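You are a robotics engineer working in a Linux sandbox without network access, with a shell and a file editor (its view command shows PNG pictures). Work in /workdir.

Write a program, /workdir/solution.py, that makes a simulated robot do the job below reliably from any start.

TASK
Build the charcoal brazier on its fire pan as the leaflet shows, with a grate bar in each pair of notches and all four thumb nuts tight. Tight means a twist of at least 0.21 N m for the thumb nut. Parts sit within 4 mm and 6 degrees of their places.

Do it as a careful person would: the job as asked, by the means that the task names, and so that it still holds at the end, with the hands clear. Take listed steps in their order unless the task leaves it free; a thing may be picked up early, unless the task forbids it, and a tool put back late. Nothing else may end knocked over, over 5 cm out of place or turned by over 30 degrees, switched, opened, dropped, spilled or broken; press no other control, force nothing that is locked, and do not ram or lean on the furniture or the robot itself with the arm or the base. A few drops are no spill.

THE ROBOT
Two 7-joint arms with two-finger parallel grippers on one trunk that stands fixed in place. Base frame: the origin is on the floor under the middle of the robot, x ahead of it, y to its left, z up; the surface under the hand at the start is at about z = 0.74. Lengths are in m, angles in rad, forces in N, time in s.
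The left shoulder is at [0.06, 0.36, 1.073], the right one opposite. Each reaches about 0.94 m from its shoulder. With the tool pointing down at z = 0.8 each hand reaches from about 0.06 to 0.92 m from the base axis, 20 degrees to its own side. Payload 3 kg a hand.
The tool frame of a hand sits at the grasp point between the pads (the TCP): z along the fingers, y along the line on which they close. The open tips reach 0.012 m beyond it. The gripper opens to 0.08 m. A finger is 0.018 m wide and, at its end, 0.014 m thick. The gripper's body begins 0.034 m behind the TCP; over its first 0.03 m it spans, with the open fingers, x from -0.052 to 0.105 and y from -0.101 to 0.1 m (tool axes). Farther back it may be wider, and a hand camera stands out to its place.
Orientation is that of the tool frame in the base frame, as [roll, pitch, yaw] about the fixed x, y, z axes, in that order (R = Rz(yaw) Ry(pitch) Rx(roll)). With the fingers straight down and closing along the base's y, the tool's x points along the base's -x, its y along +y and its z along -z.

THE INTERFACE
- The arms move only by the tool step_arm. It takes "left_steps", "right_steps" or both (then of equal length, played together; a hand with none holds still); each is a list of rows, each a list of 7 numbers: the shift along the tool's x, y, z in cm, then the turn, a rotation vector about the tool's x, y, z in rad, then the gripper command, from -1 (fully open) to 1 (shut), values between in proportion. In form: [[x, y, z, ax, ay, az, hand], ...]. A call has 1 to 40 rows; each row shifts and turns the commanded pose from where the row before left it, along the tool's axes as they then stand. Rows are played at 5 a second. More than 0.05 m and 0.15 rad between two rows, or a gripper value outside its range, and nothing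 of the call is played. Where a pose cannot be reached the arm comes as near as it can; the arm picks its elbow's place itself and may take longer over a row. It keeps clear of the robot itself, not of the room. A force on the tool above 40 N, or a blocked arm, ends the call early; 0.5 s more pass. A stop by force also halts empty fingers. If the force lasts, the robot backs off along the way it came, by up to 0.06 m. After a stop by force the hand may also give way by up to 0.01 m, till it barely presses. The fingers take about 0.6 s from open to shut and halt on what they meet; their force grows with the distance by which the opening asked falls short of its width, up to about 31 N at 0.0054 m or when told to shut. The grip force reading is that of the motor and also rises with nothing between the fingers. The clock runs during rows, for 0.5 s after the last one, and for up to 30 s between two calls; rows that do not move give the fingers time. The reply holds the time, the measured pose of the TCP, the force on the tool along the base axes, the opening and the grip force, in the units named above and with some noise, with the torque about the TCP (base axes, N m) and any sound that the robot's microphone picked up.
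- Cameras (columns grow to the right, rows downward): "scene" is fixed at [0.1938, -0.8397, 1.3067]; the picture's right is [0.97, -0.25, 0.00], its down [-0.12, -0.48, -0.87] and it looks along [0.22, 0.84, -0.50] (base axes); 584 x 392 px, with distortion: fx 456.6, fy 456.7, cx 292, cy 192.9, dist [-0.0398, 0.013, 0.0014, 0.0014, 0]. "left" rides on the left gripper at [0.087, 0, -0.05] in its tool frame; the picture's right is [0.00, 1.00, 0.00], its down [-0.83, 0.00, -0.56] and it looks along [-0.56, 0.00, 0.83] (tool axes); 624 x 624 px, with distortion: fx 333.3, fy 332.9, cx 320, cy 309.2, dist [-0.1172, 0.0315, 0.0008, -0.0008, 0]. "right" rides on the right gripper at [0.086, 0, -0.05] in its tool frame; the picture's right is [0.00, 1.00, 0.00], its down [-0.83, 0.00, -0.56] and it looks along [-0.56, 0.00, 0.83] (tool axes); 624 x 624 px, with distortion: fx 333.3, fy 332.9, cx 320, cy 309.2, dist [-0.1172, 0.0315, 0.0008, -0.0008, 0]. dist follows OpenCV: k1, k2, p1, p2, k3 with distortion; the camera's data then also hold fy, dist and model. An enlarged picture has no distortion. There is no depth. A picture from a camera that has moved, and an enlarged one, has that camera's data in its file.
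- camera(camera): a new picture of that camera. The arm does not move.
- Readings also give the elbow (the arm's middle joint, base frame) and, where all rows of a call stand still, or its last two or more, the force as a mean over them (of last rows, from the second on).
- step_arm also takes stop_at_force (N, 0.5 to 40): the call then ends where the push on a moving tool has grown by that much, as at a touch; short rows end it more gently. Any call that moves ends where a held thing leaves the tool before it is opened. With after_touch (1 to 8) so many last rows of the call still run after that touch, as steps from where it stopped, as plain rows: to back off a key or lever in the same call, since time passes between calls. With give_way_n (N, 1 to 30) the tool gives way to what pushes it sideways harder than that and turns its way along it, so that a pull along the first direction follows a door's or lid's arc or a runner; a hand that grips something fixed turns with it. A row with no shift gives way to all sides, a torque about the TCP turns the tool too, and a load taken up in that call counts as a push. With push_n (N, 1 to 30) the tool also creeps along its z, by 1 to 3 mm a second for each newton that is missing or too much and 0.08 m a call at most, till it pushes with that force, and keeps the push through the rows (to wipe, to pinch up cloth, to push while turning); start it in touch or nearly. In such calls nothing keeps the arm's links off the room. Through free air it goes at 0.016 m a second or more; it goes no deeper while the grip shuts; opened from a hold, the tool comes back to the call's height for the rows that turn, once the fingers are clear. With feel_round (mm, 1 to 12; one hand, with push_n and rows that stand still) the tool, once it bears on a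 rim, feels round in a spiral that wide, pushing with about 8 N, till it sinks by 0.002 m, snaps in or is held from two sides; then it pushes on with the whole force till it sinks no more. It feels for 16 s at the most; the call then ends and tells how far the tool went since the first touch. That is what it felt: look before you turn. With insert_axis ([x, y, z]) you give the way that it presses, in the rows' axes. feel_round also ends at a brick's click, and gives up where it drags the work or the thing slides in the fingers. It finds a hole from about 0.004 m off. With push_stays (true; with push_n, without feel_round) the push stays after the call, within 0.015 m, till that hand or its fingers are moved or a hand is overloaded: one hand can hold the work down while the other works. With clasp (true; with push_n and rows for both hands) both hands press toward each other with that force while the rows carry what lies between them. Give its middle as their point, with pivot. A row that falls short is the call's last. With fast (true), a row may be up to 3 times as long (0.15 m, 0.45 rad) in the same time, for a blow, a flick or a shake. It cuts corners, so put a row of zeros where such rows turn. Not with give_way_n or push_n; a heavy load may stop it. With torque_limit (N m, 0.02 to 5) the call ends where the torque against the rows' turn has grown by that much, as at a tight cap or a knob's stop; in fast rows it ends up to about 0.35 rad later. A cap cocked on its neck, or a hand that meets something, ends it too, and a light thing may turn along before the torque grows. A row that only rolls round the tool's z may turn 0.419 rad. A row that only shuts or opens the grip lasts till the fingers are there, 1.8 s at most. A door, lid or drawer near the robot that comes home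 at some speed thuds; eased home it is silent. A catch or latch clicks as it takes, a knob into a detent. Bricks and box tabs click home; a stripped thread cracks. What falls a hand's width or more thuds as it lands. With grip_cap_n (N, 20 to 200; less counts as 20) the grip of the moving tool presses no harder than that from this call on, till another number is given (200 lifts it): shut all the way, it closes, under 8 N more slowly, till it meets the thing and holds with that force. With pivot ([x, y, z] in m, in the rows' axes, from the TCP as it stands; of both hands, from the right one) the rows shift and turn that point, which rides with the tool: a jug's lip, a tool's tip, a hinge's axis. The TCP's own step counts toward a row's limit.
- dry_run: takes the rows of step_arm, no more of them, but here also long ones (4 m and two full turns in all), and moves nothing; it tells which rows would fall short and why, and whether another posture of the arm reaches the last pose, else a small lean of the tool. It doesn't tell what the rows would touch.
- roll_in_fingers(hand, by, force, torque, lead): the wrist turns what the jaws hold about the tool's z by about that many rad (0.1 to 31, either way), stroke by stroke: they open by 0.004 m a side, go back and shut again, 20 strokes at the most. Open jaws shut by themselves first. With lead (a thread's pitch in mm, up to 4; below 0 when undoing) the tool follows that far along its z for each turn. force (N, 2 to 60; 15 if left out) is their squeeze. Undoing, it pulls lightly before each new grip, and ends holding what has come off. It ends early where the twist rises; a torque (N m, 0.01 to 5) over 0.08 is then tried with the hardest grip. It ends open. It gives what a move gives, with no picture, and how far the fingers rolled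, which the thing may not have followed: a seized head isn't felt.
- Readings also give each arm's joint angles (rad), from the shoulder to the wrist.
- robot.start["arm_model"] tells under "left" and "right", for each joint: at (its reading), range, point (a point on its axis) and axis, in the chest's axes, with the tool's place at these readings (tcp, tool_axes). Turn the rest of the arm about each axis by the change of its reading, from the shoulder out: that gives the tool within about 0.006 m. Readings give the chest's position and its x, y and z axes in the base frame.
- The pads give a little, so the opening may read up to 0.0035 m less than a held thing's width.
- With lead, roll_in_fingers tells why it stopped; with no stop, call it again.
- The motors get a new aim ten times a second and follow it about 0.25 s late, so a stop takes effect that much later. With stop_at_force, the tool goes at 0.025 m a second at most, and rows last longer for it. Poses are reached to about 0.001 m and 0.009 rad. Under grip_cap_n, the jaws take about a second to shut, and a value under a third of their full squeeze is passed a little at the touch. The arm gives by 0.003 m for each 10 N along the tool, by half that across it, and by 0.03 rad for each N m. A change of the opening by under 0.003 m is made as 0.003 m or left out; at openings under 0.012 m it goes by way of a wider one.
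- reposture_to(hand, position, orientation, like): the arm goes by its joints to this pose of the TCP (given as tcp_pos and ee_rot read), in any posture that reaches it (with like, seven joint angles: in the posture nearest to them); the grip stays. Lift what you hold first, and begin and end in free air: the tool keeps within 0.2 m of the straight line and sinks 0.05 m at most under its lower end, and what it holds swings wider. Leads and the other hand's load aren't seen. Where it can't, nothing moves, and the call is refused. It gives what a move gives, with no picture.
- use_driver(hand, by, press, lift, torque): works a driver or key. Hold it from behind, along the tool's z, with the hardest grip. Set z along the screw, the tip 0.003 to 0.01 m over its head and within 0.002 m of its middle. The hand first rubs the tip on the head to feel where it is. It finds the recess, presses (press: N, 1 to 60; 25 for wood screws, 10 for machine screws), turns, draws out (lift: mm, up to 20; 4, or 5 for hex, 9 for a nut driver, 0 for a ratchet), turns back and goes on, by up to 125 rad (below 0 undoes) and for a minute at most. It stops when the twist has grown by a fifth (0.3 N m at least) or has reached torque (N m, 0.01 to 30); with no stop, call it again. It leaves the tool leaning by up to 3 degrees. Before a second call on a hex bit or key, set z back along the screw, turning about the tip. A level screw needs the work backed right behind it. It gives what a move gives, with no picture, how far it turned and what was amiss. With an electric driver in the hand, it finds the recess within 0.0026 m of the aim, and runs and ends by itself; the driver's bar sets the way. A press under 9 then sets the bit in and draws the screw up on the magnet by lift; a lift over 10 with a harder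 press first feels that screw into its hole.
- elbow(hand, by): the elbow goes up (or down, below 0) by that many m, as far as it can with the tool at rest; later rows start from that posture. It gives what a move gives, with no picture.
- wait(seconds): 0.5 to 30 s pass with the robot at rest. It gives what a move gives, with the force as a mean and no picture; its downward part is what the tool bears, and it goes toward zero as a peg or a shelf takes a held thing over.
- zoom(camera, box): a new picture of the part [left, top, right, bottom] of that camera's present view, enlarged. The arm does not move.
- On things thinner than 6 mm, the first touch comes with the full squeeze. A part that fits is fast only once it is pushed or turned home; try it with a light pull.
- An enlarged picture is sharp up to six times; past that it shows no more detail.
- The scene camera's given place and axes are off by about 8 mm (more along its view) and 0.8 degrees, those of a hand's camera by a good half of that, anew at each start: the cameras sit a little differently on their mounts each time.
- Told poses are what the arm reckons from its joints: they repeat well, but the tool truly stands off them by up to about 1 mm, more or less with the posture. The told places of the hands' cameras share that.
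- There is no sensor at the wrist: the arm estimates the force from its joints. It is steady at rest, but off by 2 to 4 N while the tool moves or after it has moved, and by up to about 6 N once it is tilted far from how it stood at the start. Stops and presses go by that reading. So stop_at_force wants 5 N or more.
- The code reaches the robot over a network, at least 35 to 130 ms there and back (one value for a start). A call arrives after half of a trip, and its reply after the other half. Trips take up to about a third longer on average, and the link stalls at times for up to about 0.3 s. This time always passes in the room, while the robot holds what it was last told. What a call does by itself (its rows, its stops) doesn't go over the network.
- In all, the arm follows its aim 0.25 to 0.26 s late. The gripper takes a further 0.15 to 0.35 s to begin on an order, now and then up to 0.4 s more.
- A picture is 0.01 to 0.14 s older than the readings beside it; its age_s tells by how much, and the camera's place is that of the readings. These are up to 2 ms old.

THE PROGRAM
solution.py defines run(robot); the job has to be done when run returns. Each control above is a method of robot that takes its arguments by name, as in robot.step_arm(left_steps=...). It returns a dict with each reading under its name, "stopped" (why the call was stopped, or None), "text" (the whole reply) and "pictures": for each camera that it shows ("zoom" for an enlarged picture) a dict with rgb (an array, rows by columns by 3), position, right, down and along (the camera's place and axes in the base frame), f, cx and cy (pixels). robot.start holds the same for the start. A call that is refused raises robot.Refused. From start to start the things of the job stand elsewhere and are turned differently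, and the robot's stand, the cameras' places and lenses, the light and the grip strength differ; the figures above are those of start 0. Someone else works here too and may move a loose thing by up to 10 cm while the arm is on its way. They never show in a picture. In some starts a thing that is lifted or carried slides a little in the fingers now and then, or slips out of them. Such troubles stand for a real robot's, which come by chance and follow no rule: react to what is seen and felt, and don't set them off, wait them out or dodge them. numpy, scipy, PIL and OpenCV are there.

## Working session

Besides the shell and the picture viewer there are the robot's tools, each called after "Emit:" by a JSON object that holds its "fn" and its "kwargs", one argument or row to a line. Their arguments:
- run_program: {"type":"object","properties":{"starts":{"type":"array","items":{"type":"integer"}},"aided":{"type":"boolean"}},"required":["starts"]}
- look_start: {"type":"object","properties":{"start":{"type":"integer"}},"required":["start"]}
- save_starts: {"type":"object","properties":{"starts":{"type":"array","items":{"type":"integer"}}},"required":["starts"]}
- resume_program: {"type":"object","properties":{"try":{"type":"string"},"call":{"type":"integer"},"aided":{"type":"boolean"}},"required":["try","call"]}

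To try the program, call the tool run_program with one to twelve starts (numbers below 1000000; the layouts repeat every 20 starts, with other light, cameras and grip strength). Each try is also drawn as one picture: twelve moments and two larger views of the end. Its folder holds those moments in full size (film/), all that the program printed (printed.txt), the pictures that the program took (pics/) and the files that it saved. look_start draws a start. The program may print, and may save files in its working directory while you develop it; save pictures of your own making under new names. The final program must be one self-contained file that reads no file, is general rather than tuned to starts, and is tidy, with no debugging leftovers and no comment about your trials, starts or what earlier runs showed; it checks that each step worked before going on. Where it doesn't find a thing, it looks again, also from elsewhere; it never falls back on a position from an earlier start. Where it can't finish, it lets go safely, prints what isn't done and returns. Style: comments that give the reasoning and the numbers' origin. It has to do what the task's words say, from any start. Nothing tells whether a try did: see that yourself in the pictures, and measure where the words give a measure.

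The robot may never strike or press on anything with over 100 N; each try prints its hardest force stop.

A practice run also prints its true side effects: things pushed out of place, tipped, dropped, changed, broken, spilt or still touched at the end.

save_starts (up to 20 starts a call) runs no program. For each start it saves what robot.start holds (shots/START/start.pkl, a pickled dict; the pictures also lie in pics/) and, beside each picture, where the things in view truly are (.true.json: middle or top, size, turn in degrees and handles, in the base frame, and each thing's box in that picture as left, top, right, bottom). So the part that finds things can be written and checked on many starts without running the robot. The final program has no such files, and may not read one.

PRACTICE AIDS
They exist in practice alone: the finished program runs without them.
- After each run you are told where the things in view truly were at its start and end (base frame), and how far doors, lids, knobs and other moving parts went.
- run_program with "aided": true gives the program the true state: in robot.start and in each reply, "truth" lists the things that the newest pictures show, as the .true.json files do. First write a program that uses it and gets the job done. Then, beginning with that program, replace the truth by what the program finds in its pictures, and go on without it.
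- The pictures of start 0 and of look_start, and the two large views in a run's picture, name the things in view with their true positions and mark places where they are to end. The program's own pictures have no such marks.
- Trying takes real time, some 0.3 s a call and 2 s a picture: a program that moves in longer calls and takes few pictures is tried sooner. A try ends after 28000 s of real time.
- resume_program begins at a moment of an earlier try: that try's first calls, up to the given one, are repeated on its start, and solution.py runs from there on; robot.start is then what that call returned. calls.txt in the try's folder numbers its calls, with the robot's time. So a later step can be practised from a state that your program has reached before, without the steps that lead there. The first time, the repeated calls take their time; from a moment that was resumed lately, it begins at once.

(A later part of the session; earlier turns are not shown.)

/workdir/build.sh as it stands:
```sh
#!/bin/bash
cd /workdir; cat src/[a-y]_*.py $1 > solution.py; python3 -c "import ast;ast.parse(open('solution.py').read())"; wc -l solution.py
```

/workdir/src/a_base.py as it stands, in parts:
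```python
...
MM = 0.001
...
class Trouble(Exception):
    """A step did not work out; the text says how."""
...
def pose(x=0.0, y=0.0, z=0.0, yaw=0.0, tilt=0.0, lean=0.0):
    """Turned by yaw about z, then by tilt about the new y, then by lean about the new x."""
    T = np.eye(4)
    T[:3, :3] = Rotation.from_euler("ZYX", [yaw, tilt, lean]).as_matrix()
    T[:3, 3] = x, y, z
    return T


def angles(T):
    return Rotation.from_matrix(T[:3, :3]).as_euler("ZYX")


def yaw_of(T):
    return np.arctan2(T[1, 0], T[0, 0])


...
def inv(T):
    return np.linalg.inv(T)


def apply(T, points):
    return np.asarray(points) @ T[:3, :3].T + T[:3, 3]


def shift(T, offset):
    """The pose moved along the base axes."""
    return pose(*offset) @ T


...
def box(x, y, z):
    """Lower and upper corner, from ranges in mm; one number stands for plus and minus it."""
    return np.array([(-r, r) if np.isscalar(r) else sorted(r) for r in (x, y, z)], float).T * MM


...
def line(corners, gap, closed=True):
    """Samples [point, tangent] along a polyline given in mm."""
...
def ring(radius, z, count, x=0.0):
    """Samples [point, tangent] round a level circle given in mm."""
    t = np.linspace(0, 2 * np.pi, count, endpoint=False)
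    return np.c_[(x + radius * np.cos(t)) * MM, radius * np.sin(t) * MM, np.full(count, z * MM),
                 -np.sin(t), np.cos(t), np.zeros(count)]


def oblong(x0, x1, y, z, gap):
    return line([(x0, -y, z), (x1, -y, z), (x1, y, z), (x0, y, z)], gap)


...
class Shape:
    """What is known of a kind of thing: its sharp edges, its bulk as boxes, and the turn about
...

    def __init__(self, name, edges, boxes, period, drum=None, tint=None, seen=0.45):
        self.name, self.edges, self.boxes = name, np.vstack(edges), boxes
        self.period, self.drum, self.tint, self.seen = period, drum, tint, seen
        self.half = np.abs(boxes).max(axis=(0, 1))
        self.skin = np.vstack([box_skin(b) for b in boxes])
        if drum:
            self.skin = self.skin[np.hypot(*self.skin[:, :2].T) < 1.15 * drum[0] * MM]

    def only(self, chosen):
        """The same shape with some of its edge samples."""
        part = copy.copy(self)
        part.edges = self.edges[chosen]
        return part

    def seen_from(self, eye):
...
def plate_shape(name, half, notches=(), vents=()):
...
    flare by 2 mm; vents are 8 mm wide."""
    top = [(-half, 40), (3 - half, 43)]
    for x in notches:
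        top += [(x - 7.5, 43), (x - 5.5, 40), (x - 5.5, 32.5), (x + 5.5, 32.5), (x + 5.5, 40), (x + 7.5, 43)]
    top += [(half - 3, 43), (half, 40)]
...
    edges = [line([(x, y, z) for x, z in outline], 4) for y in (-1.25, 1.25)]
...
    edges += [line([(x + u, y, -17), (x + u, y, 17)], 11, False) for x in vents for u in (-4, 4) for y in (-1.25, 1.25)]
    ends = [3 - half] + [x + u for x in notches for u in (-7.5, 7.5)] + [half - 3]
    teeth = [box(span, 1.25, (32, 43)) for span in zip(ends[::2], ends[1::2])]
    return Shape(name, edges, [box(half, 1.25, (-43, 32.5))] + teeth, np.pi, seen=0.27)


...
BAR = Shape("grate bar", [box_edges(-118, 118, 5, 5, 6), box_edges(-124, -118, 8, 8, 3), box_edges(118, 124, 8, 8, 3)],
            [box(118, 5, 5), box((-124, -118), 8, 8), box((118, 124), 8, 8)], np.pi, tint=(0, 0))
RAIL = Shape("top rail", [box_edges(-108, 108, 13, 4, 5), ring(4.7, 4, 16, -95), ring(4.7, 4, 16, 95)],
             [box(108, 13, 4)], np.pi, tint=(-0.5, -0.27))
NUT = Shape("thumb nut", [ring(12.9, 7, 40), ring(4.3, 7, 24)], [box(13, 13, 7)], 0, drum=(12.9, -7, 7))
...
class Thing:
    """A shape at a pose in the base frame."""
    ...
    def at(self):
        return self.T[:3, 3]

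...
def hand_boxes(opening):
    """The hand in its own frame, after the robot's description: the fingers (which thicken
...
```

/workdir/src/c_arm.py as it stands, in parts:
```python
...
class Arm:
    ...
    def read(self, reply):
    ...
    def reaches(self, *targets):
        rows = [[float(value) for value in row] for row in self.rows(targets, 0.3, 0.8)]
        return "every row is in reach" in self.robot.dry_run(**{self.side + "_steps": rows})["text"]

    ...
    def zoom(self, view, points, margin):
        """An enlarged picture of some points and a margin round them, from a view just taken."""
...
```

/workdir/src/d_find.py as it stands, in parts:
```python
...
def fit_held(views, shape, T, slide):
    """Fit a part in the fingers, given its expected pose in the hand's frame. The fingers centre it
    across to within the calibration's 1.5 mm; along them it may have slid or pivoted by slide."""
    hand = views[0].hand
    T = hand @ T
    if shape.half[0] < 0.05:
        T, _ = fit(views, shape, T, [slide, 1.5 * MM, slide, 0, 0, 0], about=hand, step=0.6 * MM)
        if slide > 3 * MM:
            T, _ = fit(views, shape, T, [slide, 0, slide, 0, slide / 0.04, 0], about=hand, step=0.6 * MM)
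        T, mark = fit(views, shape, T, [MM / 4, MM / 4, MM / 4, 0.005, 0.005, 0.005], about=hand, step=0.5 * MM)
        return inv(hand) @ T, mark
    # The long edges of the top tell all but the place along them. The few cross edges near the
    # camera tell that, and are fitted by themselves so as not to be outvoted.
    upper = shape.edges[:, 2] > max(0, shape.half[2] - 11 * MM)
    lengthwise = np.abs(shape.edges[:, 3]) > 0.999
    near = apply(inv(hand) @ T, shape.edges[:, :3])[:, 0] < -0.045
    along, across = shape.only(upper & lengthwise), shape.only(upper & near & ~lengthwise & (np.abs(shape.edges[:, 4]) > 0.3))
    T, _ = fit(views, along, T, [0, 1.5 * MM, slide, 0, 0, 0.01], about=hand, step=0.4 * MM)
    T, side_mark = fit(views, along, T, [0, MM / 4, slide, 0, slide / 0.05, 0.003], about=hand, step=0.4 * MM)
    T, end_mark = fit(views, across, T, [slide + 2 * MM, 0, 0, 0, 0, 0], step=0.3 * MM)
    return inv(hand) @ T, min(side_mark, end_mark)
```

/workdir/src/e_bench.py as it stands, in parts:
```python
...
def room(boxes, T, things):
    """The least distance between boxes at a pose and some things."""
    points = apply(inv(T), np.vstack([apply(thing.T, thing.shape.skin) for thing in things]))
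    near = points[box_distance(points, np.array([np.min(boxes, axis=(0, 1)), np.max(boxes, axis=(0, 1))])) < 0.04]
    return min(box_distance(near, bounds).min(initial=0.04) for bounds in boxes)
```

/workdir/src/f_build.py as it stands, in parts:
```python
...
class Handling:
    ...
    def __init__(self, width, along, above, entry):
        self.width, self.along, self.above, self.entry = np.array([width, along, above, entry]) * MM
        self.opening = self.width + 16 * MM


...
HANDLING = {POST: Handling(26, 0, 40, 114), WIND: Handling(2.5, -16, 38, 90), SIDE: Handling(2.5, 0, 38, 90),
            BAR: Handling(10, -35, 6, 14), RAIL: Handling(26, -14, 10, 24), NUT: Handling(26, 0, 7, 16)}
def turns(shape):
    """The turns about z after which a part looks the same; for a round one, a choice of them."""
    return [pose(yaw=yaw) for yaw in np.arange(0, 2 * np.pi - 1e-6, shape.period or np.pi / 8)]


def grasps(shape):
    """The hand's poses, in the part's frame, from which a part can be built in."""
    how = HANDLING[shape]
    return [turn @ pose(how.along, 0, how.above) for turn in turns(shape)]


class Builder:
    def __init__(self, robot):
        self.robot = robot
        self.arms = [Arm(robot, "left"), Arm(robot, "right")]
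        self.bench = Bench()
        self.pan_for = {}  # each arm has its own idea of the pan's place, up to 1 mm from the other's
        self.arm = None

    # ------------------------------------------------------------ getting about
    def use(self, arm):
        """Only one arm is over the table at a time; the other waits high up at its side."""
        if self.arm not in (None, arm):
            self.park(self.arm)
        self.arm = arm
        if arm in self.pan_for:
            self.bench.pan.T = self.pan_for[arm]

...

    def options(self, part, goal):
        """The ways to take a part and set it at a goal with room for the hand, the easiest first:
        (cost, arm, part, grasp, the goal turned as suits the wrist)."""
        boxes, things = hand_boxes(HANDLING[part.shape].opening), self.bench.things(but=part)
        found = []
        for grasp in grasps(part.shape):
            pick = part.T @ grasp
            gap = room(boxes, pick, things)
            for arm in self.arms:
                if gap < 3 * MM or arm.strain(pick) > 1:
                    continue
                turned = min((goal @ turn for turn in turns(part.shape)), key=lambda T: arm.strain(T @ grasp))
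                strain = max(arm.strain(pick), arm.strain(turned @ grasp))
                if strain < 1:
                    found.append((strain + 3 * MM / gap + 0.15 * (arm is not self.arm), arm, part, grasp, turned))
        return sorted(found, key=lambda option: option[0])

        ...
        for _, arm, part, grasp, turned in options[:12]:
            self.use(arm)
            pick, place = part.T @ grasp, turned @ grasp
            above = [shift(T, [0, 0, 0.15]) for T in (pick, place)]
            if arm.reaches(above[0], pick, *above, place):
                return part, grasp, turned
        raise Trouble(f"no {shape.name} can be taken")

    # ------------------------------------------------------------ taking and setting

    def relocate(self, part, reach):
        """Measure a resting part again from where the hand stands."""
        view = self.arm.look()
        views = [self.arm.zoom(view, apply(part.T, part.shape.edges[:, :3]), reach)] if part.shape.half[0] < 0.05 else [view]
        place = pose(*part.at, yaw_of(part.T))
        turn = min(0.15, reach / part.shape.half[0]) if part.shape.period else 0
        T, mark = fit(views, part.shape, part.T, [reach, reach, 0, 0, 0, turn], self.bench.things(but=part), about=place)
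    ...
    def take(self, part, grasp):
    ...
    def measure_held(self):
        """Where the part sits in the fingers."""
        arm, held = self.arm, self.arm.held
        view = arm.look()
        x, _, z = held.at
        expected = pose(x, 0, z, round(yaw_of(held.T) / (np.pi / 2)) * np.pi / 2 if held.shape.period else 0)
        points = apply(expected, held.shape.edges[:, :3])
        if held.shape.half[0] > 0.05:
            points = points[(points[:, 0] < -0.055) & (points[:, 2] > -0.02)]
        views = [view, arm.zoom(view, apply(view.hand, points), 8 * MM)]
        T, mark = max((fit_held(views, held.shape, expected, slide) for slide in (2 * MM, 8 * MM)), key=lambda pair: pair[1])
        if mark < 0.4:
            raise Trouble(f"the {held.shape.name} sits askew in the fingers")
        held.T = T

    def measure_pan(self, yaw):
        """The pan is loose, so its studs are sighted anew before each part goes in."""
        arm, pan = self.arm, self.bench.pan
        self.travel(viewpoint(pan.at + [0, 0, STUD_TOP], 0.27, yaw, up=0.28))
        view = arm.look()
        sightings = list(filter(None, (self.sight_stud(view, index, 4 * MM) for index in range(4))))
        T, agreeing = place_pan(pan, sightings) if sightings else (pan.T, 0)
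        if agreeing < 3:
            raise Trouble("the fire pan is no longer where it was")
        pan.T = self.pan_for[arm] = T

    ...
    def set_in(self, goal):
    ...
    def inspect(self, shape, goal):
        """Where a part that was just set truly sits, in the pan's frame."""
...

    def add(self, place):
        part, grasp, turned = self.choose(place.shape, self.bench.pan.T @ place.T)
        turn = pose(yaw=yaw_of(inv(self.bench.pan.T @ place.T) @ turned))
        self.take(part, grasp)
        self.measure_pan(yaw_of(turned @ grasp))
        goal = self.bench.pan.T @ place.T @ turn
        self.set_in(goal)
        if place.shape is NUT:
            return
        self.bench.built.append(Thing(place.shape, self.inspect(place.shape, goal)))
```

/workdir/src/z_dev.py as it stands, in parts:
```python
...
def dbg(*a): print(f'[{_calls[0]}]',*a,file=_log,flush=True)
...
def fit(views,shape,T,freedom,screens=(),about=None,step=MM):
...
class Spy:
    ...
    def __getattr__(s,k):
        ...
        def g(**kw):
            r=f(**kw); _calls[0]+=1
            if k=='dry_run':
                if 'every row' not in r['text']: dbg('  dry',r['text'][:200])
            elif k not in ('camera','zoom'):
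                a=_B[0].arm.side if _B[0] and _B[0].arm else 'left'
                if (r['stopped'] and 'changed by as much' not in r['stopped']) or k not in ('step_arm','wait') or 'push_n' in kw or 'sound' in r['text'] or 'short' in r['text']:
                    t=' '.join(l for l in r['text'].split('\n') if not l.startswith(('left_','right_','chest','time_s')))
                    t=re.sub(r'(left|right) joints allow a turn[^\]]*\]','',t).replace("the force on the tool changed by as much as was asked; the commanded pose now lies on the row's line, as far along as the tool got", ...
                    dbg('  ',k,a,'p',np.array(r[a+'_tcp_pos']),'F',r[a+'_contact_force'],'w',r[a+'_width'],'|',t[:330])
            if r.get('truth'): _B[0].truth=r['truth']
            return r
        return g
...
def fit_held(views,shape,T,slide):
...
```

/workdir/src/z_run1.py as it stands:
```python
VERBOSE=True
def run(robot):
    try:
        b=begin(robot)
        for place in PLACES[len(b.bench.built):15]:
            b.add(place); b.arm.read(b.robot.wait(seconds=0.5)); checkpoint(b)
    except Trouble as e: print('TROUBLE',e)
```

```bash
cd /workdir && python3 - <<'E'
s=open('src/a_base.py').read()
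s=s.replace('''    def only(self, chosen):
        """The same shape with some of its edge samples."""
        part = copy.copy(self)
        part.edges = self.edges[chosen]
        return part
''','''    def with_edges(self, edges):
        other = copy.copy(self)
        other.edges = edges
        return other
''')
s=s.replace("drum=None, tint=None, seen=0.45):","drum=None, tint=None, seen=0.45, end=None):")
s=s.replace("        self.half = np.abs(boxes)","        self.end = end and np.vstack(end)\n        self.half = np.abs(boxes)")
s=s.replace('''    return Shape(name, edges, [box(half, 1.25, (-43, 32.5))] + teeth, np.pi, seen=0.27)''','''    end = [line([(8 - half, y, 43), (3 - half, y, 43), (-half, y, 40)], 0.7, False) for y in (-1.25, 1.25)]
    end += [line([(-half, -1.25, 40), (-half, 1.25, 40)], 0.2, False)]
    # Crosswise samples beyond the end count against any place where the long edges go on.
    end += [line([(-half - x, y - 0.1, 40), (-half - x, y + 0.1, 40)], 1, False) for x in range(2, 7) for y in (-1.25, 1.25)]
    return Shape(name, edges, [box(half, 1.25, (-43, 32.5))] + teeth, np.pi, seen=0.27, end=end)''')
s=s.replace("np.pi, tint=(0, 0))","np.pi, tint=(0, 0),\n            end=[oblong(-124, -118, 8, 8, 1)])")
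s=s.replace("np.pi, tint=(-0.5, -0.27))","np.pi, tint=(-0.5, -0.27), end=[ring(4.7, 4, 40, -95)])")
open('src/a_base.py','w').write(s)
s=open('src/d_find.py').read()
s=s.replace("if shape.half[0] < 0.05:","if shape.end is None:")
old=s[s.index("    # The long edges of the top tell"):]
s=s.replace(old,'''    # The long edges of the top tell all but the place along them. The end under the camera tells
    # that, and is fitted by itself so as not to be outvoted.
    lengthwise = shape.edges[np.abs(shape.edges[:, 3]) > 0.999]
    ridge = shape.with_edges(lengthwise[np.isclose(lengthwise[:, 2], np.median(lengthwise[lengthwise[:, 2] > 0, 2]))])
    T, _ = fit(views, ridge, T, [0, 1.5 * MM, slide, 0, 0, 0.01], about=hand, step=0.4 * MM)
    T, side_mark = fit(views, ridge, T, [0, MM / 4, slide, 0, slide / 0.05, 0.003], about=hand, step=0.3 * MM)
    T, end_mark = fit(views, shape.with_edges(shape.end), T, [slide + 2 * MM, 0, 0, 0, 0, 0], step=0.3 * MM)
    return inv(hand) @ T, min(side_mark, end_mark)
''')
open('src/d_find.py','w').write(s)

s=open('src/f_build.py').read()
old=s[s.index("def grasps(shape)"):s.index("class Builder")]
s=s.replace(old,"")
s=s.replace('''        self.width, self.along, self.above, self.entry = np.array([width, along, above, entry]) * MM
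        self.opening = self.width + 16 * MM''','''        self.width, self.entry, self.opening = width * MM, entry * MM, (width + 16) * MM
        self.grasp = pose(along * MM, 0, above * MM)''')
old=s[s.index("    def options(self"):s.index("    # ------------------------------------------------------------ taking")]
s=s.replace(old,'''    def options(self, part, place):
        """The ways to take a part and set it in its place with room for the hand: (cost, arm, part,
        its pose, the place in the pan's frame), both turned as suits the wrist."""
        how, things = HANDLING[part.shape], self.bench.things(but=part)
        found = []
        for arm in self.arms:
            goal = min((place.T @ turn for turn in turns(part.shape)), key=lambda T: arm.strain(self.bench.pan.T @ T @ how.grasp))
            for turn in turns(part.shape):
                pick = part.T @ turn @ how.grasp
                strain = max(arm.strain(pick), arm.strain(self.bench.pan.T @ goal @ how.grasp))
                gap = room(hand_boxes(how.opening), pick, things) if strain < 1 else 0
                if gap > 3 * MM:
                    found.append((strain + 3 * MM / gap + 0.15 * (arm is not self.arm), arm, part, part.T @ turn, goal))
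        return found

    def choose(self, place):
        grasp = HANDLING[place.shape].grasp
        parts = [part for part in self.bench.loose if part.shape is place.shape]
        options = sorted((option for part in parts for option in self.options(part, place)), key=lambda option: option[0])
        for _, arm, part, T, goal in options[:12]:
            self.use(arm)
            pick, seat = T @ grasp, self.bench.pan.T @ goal @ grasp
            above = [shift(T, [0, 0, 0.15]) for T in (pick, seat)]
            if arm.reaches(above[0], pick, *above, seat):
                part.T = T
                return part, goal
        raise Trouble(f"no {place.shape.name} can be taken")

''')
old=s[s.index("        x, _, z = held.at"):s.index("    def measure_pan(")]
s=s.replace(old,'''        expected = pose(held.at[0], 0, held.at[2])
        if held.shape.end is None:
            spots = [apply(expected, held.shape.edges[:, :3])]
        else:
            top = held.at[2] + held.shape.half[2]
            spots = [apply(expected, held.shape.end[:, :3]), [[-0.03, 0, top], [0.06, 0, top]]]
        views = [arm.zoom(view, apply(view.hand, points), 8 * MM) for points in spots]
        T, mark = max((fit_held(views, held.shape, expected, slide) for slide in (2 * MM, 8 * MM)), key=lambda pair: pair[1])
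        if mark < 0.3:
            raise Trouble(f"the {held.shape.name} sits askew in the fingers")
        if held.shape.end is not None and abs(T[2, 3] - expected[2, 3]) < 3 * MM and abs(angles(T)[1]) < 0.03:
            near = apply(T, held.shape.end[:, :3]).mean(axis=0) - apply(expected, held.shape.end[:, :3]).mean(axis=0)
            T = pose(expected[0, 3] + near[0], T[1, 3], expected[2, 3], yaw_of(T))
        held.T = T

''')
old=s[s.index("    def add(self"):]
s=s.replace(old,'''    def add(self, place):
        part, goal = self.choose(place)
        self.take(part, HANDLING[part.shape].grasp)
        self.measure_pan(yaw_of(self.bench.pan.T @ goal))
        goal = self.bench.pan.T @ goal
        self.set_in(goal)
        if place.shape is NUT:
            return
        self.bench.built.append(Thing(place.shape, self.inspect(place.shape, goal)))
''')
open('src/f_build.py','w').write(s)
s=open('src/z_dev.py').read()
s=s.replace("            if r.get('truth'): _B[0].truth=r['truth']\n","""            if r.get('truth') and k=='camera':
                _B[0].truth=r['truth']; a=_B[0].arm
                if a and a.held:
                    c=[t for t in r['truth'] if t['name'].split()[-1]==a.held.shape.name.split()[-1] and np.linalg.norm(t['centre']-a.T[:3,3])<0.08]
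                    if c: dbg('  true in hand',(apply(inv(a.told),c[0]['centre'])*1000).round(1),'tilt',c[0].get('tilt'))
""")
open('src/z_dev.py','w').write(s)
E
./build.sh "src/z_dev.py src/z_run1.py"
```

```text
1192 solution.py
```

Emit:
{"fn": "resume_program", "kwargs": {
  "try": "014_start2",
  "call": 262,
  "aided": true
}}

```text
start 2: the program ran to its end; ended at 529 s after 131 calls; force stops 0; side effects: none; picture: runs/016_start2/film.png
truly, at the start (base frame, m): grooved post middle [0.337, -0.088, 0.785], turned -106.0 degrees; grate bar middle [0.35, 0.335, 0.748], turned -92.0 degrees; grooved post middle [0.413, -0.272, 0.785], turned 150.0 degrees; grate bar middle [0.388, 0.31, 0.748], turned -90.0 degrees; grooved post middle [0.41, -0.398, 0.785], turned -93.0 degrees; grate bar middle [0.435, 0.292, 0.748], turned -95.0 degrees; grooved post middle [0.412, -0.331, 0.785], turned -23.0 degrees; grate bar middle [0.497, 0.341, 0.748], turned -93.0 degrees; vented wind plate middle [0.587, -0.276, 0.791], turned -80.0 degrees; notched side plate middle [0.499, -0.292, 0.791], turned -80.0 degrees; top rail middle [0.547, 0.311, 0.744], turned -91.0 degrees; vented wind plate middle [0.632, -0.268, 0.791], turned -80.0 degrees; notched side plate middle [0.543, -0.284, 0.791], turned -80.0 degrees; top rail middle [0.617, 0.414, 0.744], turned -86.0 degrees; thumb nut middle [0.787, 0.329, 0.747], turned -12.0 degrees; thumb nut middle [0.531, -0.16, 0.747], turned 148.0 degrees
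truly, at the end (base frame, m): grooved post middle [0.405, -0.106, 0.809], turned 180.0 degrees; grate bar middle [0.35, 0.335, 0.748], turned -92.0 degrees; grate bar middle [0.388, 0.31, 0.748], turned -90.0 degrees; grooved post middle [0.596, -0.104, 0.809], turned 1.0 degrees; grate bar middle [0.435, 0.292, 0.748], turned -95.0 degrees; grooved post middle [0.404, 0.125, 0.809], turned 1.0 degrees; grate bar middle [0.486, 0.415, 0.748], turned -93.0 degrees; vented wind plate middle [0.405, 0.009, 0.807], turned -90.0 degrees; notched side plate middle [0.502, -0.105, 0.807], turned -179.0 degrees; top rail middle [0.547, 0.311, 0.744], turned -91.0 degrees; vented wind plate middle [0.595, 0.011, 0.807], turned -90.0 degrees; notched side plate middle [0.502, 0.125, 0.807], turned 0.0 degrees; top rail middle [0.617, 0.414, 0.744], turned -86.0 degrees; thumb nut middle [0.787, 0.329, 0.747], turned -12.0 degrees; thumb nut middle [0.531, -0.16, 0.747], turned 148.0 degrees; thumb nut middle [0.35, -0.231, 0.747], turned -59.0 degrees
TROUBLE the grate bar is no longer where it was
```

```bash
cd /workdir; ls; wc -l src/*; cat src/a_base.py
```

```text
ba0.py
ba1.py
build.sh
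dev.py
lg.sh
lib0.py
lv.py
meas.py
mont.py
pics
resume.txt
runs
shots
solution.py
src
start0
t_col.py
t_det.py
t_pan.py
tl.py
tmp
  274 src/a_base.py
  215 src/b_vision.py
  191 src/c_arm.py
   67 src/d_find.py
   48 src/e_bench.py
  278 src/f_build.py
  112 src/z_dev.py
   41 src/z_reach.py
    7 src/z_run1.py
   47 src/z_test.py
 1280 total
"""Build the charcoal brazier on its fire pan, in the order of the leaflet.

The hand cameras are first calibrated on the pan's four studs. Each part is then found by
matching its edges, gripped where the hand has room, measured in the fingers, lowered into
its place under a force limit, and looked at again before the next one is fetched.

Lengths are in m, angles in rad. A pose is a 4 x 4 matrix. A part's frame lies in its middle,
x along it and z up. The hand's frame is the tool's, turned over so that z points to the wrist.
"""
import copy
import itertools

import cv2
import numpy as np
from scipy.optimize import least_squares
from scipy.spatial.transform import Rotation

MM = 0.001
TABLE_Z = 0.74


class Trouble(Exception):
    """A step did not work out; the text says how."""


# ---------------------------------------------------------------- geometry

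def pose(x=0.0, y=0.0, z=0.0, yaw=0.0, tilt=0.0, lean=0.0):
    """Turned by yaw about z, then by tilt about the new y, then by lean about the new x."""
    T = np.eye(4)
    T[:3, :3] = Rotation.from_euler("ZYX", [yaw, tilt, lean]).as_matrix()
    T[:3, 3] = x, y, z
    return T


def angles(T):
    return Rotation.from_matrix(T[:3, :3]).as_euler("ZYX")


def yaw_of(T):
    return np.arctan2(T[1, 0], T[0, 0])


def wrap(angle, period=2 * np.pi):
    return (angle + period / 2) % period - period / 2


def inv(T):
    return np.linalg.inv(T)


def apply(T, points):
    return np.asarray(points) @ T[:3, :3].T + T[:3, 3]


def shift(T, offset):
    """The pose moved along the base axes."""
    return pose(*offset) @ T


def nudge(step):
    """The pose (or stack of poses) for [shift, rotation vector]."""
    step = np.asarray(step, float)
    T = np.zeros(step.shape[:-1] + (4, 4))
    T[..., :3, :3] = Rotation.from_rotvec(step[..., 3:]).as_matrix()
    T[..., :3, 3], T[..., 3, 3] = step[..., :3], 1
    return T


def apart(A, B):
    """Distance and angle between two poses."""
    return np.linalg.norm(A[:3, 3] - B[:3, 3]), Rotation.from_matrix(A[:3, :3].T @ B[:3, :3]).magnitude()


def box(x, y, z):
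    """Lower and upper corner, from ranges in mm; one number stands for plus and minus it."""
    return np.array([(-r, r) if np.isscalar(r) else sorted(r) for r in (x, y, z)], float).T * MM


def box_distance(points, bounds):
    """Signed distance of points from a box."""
    out = np.maximum(bounds[0] - points, points - bounds[1])
    return np.linalg.norm(np.maximum(out, 0), axis=-1) + np.minimum(out.max(axis=-1), 0)


def box_hides(points, eye, bounds):
    """Which points the box hides from the eye. It is shrunk so as to spare its own surface."""
    ray = eye - points
    ray = np.where(np.abs(ray) < 1e-9, 1e-9, ray)
    a, b = (bounds[0] + 0.2 * MM - points) / ray, (bounds[1] - 0.2 * MM - points) / ray
    return np.maximum(np.minimum(a, b).max(axis=-1), 0) < np.minimum(np.maximum(a, b).min(axis=-1), 1)


def box_skin(bounds, gap=6 * MM):
    """Points all over the surface of a box."""
    axes = [np.linspace(lo, hi, int((hi - lo) / gap) + 2) for lo, hi in bounds.T]
    grid = np.stack(np.meshgrid(*axes), -1).reshape(-1, 3)
    return grid[box_distance(grid, bounds) > -1e-9]


# ---------------------------------------------------------------- the parts' shapes

def line(corners, gap, closed=True):
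    """Samples [point, tangent] along a polyline given in mm."""
    corners = np.array(corners, float)
    rows = []
    for a, b in zip(corners, np.roll(corners, -1, 0) if closed else corners[1:]):
        length = np.linalg.norm(b - a)
        count = max(1, round(length / gap))
        rows += [np.r_[(a + (b - a) * (i + 0.5) / count) * MM, (b - a) / length] for i in range(count)]
    return np.array(rows)


def ring(radius, z, count, x=0.0):
    """Samples [point, tangent] round a level circle given in mm."""
    t = np.linspace(0, 2 * np.pi, count, endpoint=False)
    return np.c_[(x + radius * np.cos(t)) * MM, radius * np.sin(t) * MM, np.full(count, z * MM),
                 -np.sin(t), np.cos(t), np.zeros(count)]


def oblong(x0, x1, y, z, gap):
    return line([(x0, -y, z), (x1, -y, z), (x1, y, z), (x0, y, z)], gap)


def box_edges(x0, x1, y, z, gap):
    uprights = [line([(u, v, -z), (u, v, z)], gap, False) for u in (x0, x1) for v in (-y, y)]
    return np.vstack([oblong(x0, x1, y, z, gap), oblong(x0, x1, y, -z, gap)] + uprights)


class Shape:
    """What is known of a kind of thing: its sharp edges, its bulk as boxes, and the turn about
    z after which it looks the same. A round thing has a drum (radius, bottom, top in mm),
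    whose outline depends on where it is seen from. The tint (log of red and of blue over green)
    is given where edges alone could be taken for a shadow's."""

    def __init__(self, name, edges, boxes, period, drum=None, tint=None, seen=0.45, end=None):
        self.name, self.edges, self.boxes = name, np.vstack(edges), boxes
        self.period, self.drum, self.tint, self.seen = period, drum, tint, seen
        self.end = end and np.vstack(end)
        self.half = np.abs(boxes).max(axis=(0, 1))
        self.skin = np.vstack([box_skin(b) for b in boxes])
        if drum:
            self.skin = self.skin[np.hypot(*self.skin[:, :2].T) < 1.15 * drum[0] * MM]

    def with_edges(self, edges):
        other = copy.copy(self)
        other.edges = edges
        return other

    def seen_from(self, eye):
        """The edge samples that the thing does not itself hide from an eye in its own frame."""
        if self.drum:
            radius, bottom, top = self.drum
            side = np.array([-eye[1], eye[0]]) / np.hypot(*eye[:2]) * radius
            foot = ring(radius, bottom, 32)
            flanks = [line([(*u, bottom), (*u, top)], 2.5, False) for u in (side, -side)]
            return np.vstack([self.edges, foot[foot[:, :2] @ eye[:2] > (radius * MM) ** 2]] + flanks)
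        hidden = np.any([box_hides(self.edges[:, :3], eye, b) for b in self.boxes], axis=0)
        return self.edges[~hidden]


def post_shape():
    """26 mm square, 90 mm tall, bore 9 mm. Each face has a groove 6 mm deep and 3.7 mm wide,
    which flares to 7 mm at the top."""
    face = [line([(13, -13, 45), (13, -3.5, 45), (7, -3.5, 45), (7, 3.5, 45), (13, 3.5, 45), (13, 13, 45)], 2, False),
            line([(13, -13, 45), (13, -13, -45), (13, -1.85, -45), (13, -1.85, 41)], 6, False),
            line([(13, 13, -45), (13, 1.85, -45), (13, 1.85, 41)], 6, False)]
    face = np.vstack(face)
    turns = [pose(yaw=i * np.pi / 2)[:3, :3] for i in range(4)]
    faces = [np.c_[face[:, :3] @ R.T, face[:, 3:] @ R.T] for R in turns]
    return Shape("post", faces + [ring(4.5, 45, 16)], [box(13, 13, 45)], np.pi / 2)


def plate_shape(name, half, notches=(), vents=()):
    """2.5 mm sheet, 86 mm tall, corners cut by 3 mm. Notches are 11 mm wide and 10.5 mm deep and
    flare by 2 mm; vents are 8 mm wide."""
    top = [(-half, 40), (3 - half, 43)]
    for x in notches:
        top += [(x - 7.5, 43), (x - 5.5, 40), (x - 5.5, 32.5), (x + 5.5, 32.5), (x + 5.5, 40), (x + 7.5, 43)]
    top += [(half - 3, 43), (half, 40)]
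    outline = top + [(half, -40), (half - 3, -43), (3 - half, -43), (-half, -40)]
    edges = [line([(x, y, z) for x, z in outline], 4) for y in (-1.25, 1.25)]
    edges += [line([(x, -1.25, z), (x, 1.25, z)], 0.8, False) for x, z in top]
    edges += [line([(x + u, y, -17), (x + u, y, 17)], 11, False) for x in vents for u in (-4, 4) for y in (-1.25, 1.25)]
    ends = [3 - half] + [x + u for x in notches for u in (-7.5, 7.5)] + [half - 3]
    teeth = [box(span, 1.25, (32, 43)) for span in zip(ends[::2], ends[1::2])]
    end = [line([(8 - half, y, 43), (3 - half, y, 43), (-half, y, 40)], 0.7, False) for y in (-1.25, 1.25)]
    end += [line([(-half, -1.25, 40), (-half, 1.25, 40)], 0.2, False)]
    # Crosswise samples beyond the end count against any place where the long edges go on.
    end += [line([(-half - x, y - 0.1, 40), (-half - x, y + 0.1, 40)], 1, False) for x in range(2, 7) for y in (-1.25, 1.25)]
    return Shape(name, edges, [box(half, 1.25, (-43, 32.5))] + teeth, np.pi, seen=0.27, end=end)


# All sizes were measured in pictures of the parts, rectified with a calibrated camera.
NOTCHES = (-60, -20, 20, 60)
POST = post_shape()
WIND = plate_shape("vented wind plate", 107, vents=range(-72, 73, 24))
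SIDE = plate_shape("notched side plate", 87, notches=NOTCHES)
BAR = Shape("grate bar", [box_edges(-118, 118, 5, 5, 6), box_edges(-124, -118, 8, 8, 3), box_edges(118, 124, 8, 8, 3)],
            [box(118, 5, 5), box((-124, -118), 8, 8), box((118, 124), 8, 8)], np.pi, tint=(0, 0),
            end=[oblong(-124, -118, 8, 8, 1)])
RAIL = Shape("top rail", [box_edges(-108, 108, 13, 4, 5), ring(4.7, 4, 16, -95), ring(4.7, 4, 16, 95)],
             [box(108, 13, 4)], np.pi, tint=(-0.5, -0.27), end=[ring(4.7, 4, 40, -95)])
NUT = Shape("thumb nut", [ring(12.9, 7, 40), ring(4.3, 7, 24)], [box(13, 13, 7)], 0, drum=(12.9, -7, 7))
# A stud's frame lies in its tip: a flat of 6 mm, chamfered to 8 mm, then the bright thread.
STUD = Shape("stud", [ring(3, 0, 40), ring(4, -1, 16)], [box(4, 4, (-114, 0))], 0, drum=(4, -14, -1))
# The pan's frame lies on the table under its middle, y along its longer side.
PAN = Shape("fire pan", [oblong(-114, 114, 134, 31, 6)], [box(114, 134, (0, 24))]
            + [box((s * 110, s * 114), 134, (0, 31)) for s in (-1, 1)]
            + [box(114, (s * 130, s * 134), (0, 31)) for s in (-1, 1)], np.pi)
STUD_XY = np.array([(-95, -115), (-95, 115), (95, -115), (95, 115)]) * MM
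STUD_TOP = 138 * MM
PAN_FLOOR = 24 * MM
# The rack's frame lies on the table too; its four slots are 45 mm apart and end 8 mm above it.
RACK = Shape("rack", [oblong(-70, 70, 85.5, 22, 6)], [box(70, 85.5, (0, 22))], 2 * np.pi)
SLOTS = [(shape, pose(0, y * MM, 51 * MM)) for shape, y in ((SIDE, -67.5), (SIDE, -22.5), (WIND, 22.5), (WIND, 67.5))]
# The leaflet is an A3 card that stands on its long edge, 55 degrees steep.
LEAFLET = Shape("leaflet", [oblong(-148.5, 148.5, 210, 0, 12)], [box(148.5, 210, (-2, 0))], 2 * np.pi)
LEAFLET_STANCE = pose(tilt=np.radians(-55)) @ pose(0.1485)


def group(name, members):
    """One shape made of several, each given with its pose."""
    edges = [np.c_[apply(T, shape.edges[:, :3]), shape.edges[:, 3:] @ T[:3, :3].T] for shape, T in members]
    boxes = [np.sort(apply(T, bounds), axis=0) for shape, T in members for bounds in shape.boxes]
    return Shape(name, edges, boxes, 2 * np.pi)


class Thing:
    """A shape at a pose in the base frame."""

    def __init__(self, shape, T):
        self.shape, self.T = shape, T

    @property
    def at(self):
        return self.T[:3, 3]

    def hides(self, points, eye):
        back = inv(self.T)
        points, eye = apply(back, points), apply(back, eye)
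        return np.any([box_hides(points, eye, b) for b in self.shape.boxes], axis=0)

    def distance(self, points):
        points = apply(inv(self.T), points)
        return np.min([box_distance(points, b) for b in self.shape.boxes], axis=0)

    def touches(self, other, margin):
        return self.distance(apply(other.T, other.shape.skin)).min() < margin


# The places of the parts in the pan's frame, in the leaflet's order. A bar lies 10.5 mm deep in its
# notches, a rail on the 90 mm posts, a nut on the 8 mm rail.
PLACES = [Thing(shape, pose(x, y, PAN_FLOOR + z * MM, yaw)) for shape, spots, z, yaw in (
    (POST, STUD_XY[[3, 1, 2, 0]], 45, 0),
    (WIND, [(95 * MM, 0), (-95 * MM, 0)], 43, np.pi / 2),
    (SIDE, [(0, 115 * MM), (0, -115 * MM)], 43, 0),
    (BAR, [(x * MM, 0) for x in NOTCHES[::-1]], 80.5, np.pi / 2),
    (RAIL, [(0, -115 * MM), (0, 115 * MM)], 94, 0),
    (NUT, STUD_XY[[1, 3, 2, 0]], 105, 0)) for x, y in spots]


def studs_of(pan):
    return [Thing(STUD, pan.T @ pose(x, y, STUD_TOP)) for x, y in STUD_XY]


def hand_boxes(opening):
    """The hand in its own frame, after the robot's description: the fingers (which thicken
    toward their roots), the body, a box on its back, the camera and the wrist."""
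    inner = opening / MM / 2
    fingers = [box(width, (s * inner, s * (inner + thick)), z) for s in (-1, 1)
               for width, thick, z in ((9, 14, (-12, 8)), (10, 21, (8, 20)), (11, 27, (20, 34)))]
    return fingers + [box(31, 102, (34, 135)), box((31, 52), 20, (34, 75)), box((-106, -31), 16, (39, 105)),
                      box(52, 52, (85, 260))]
```

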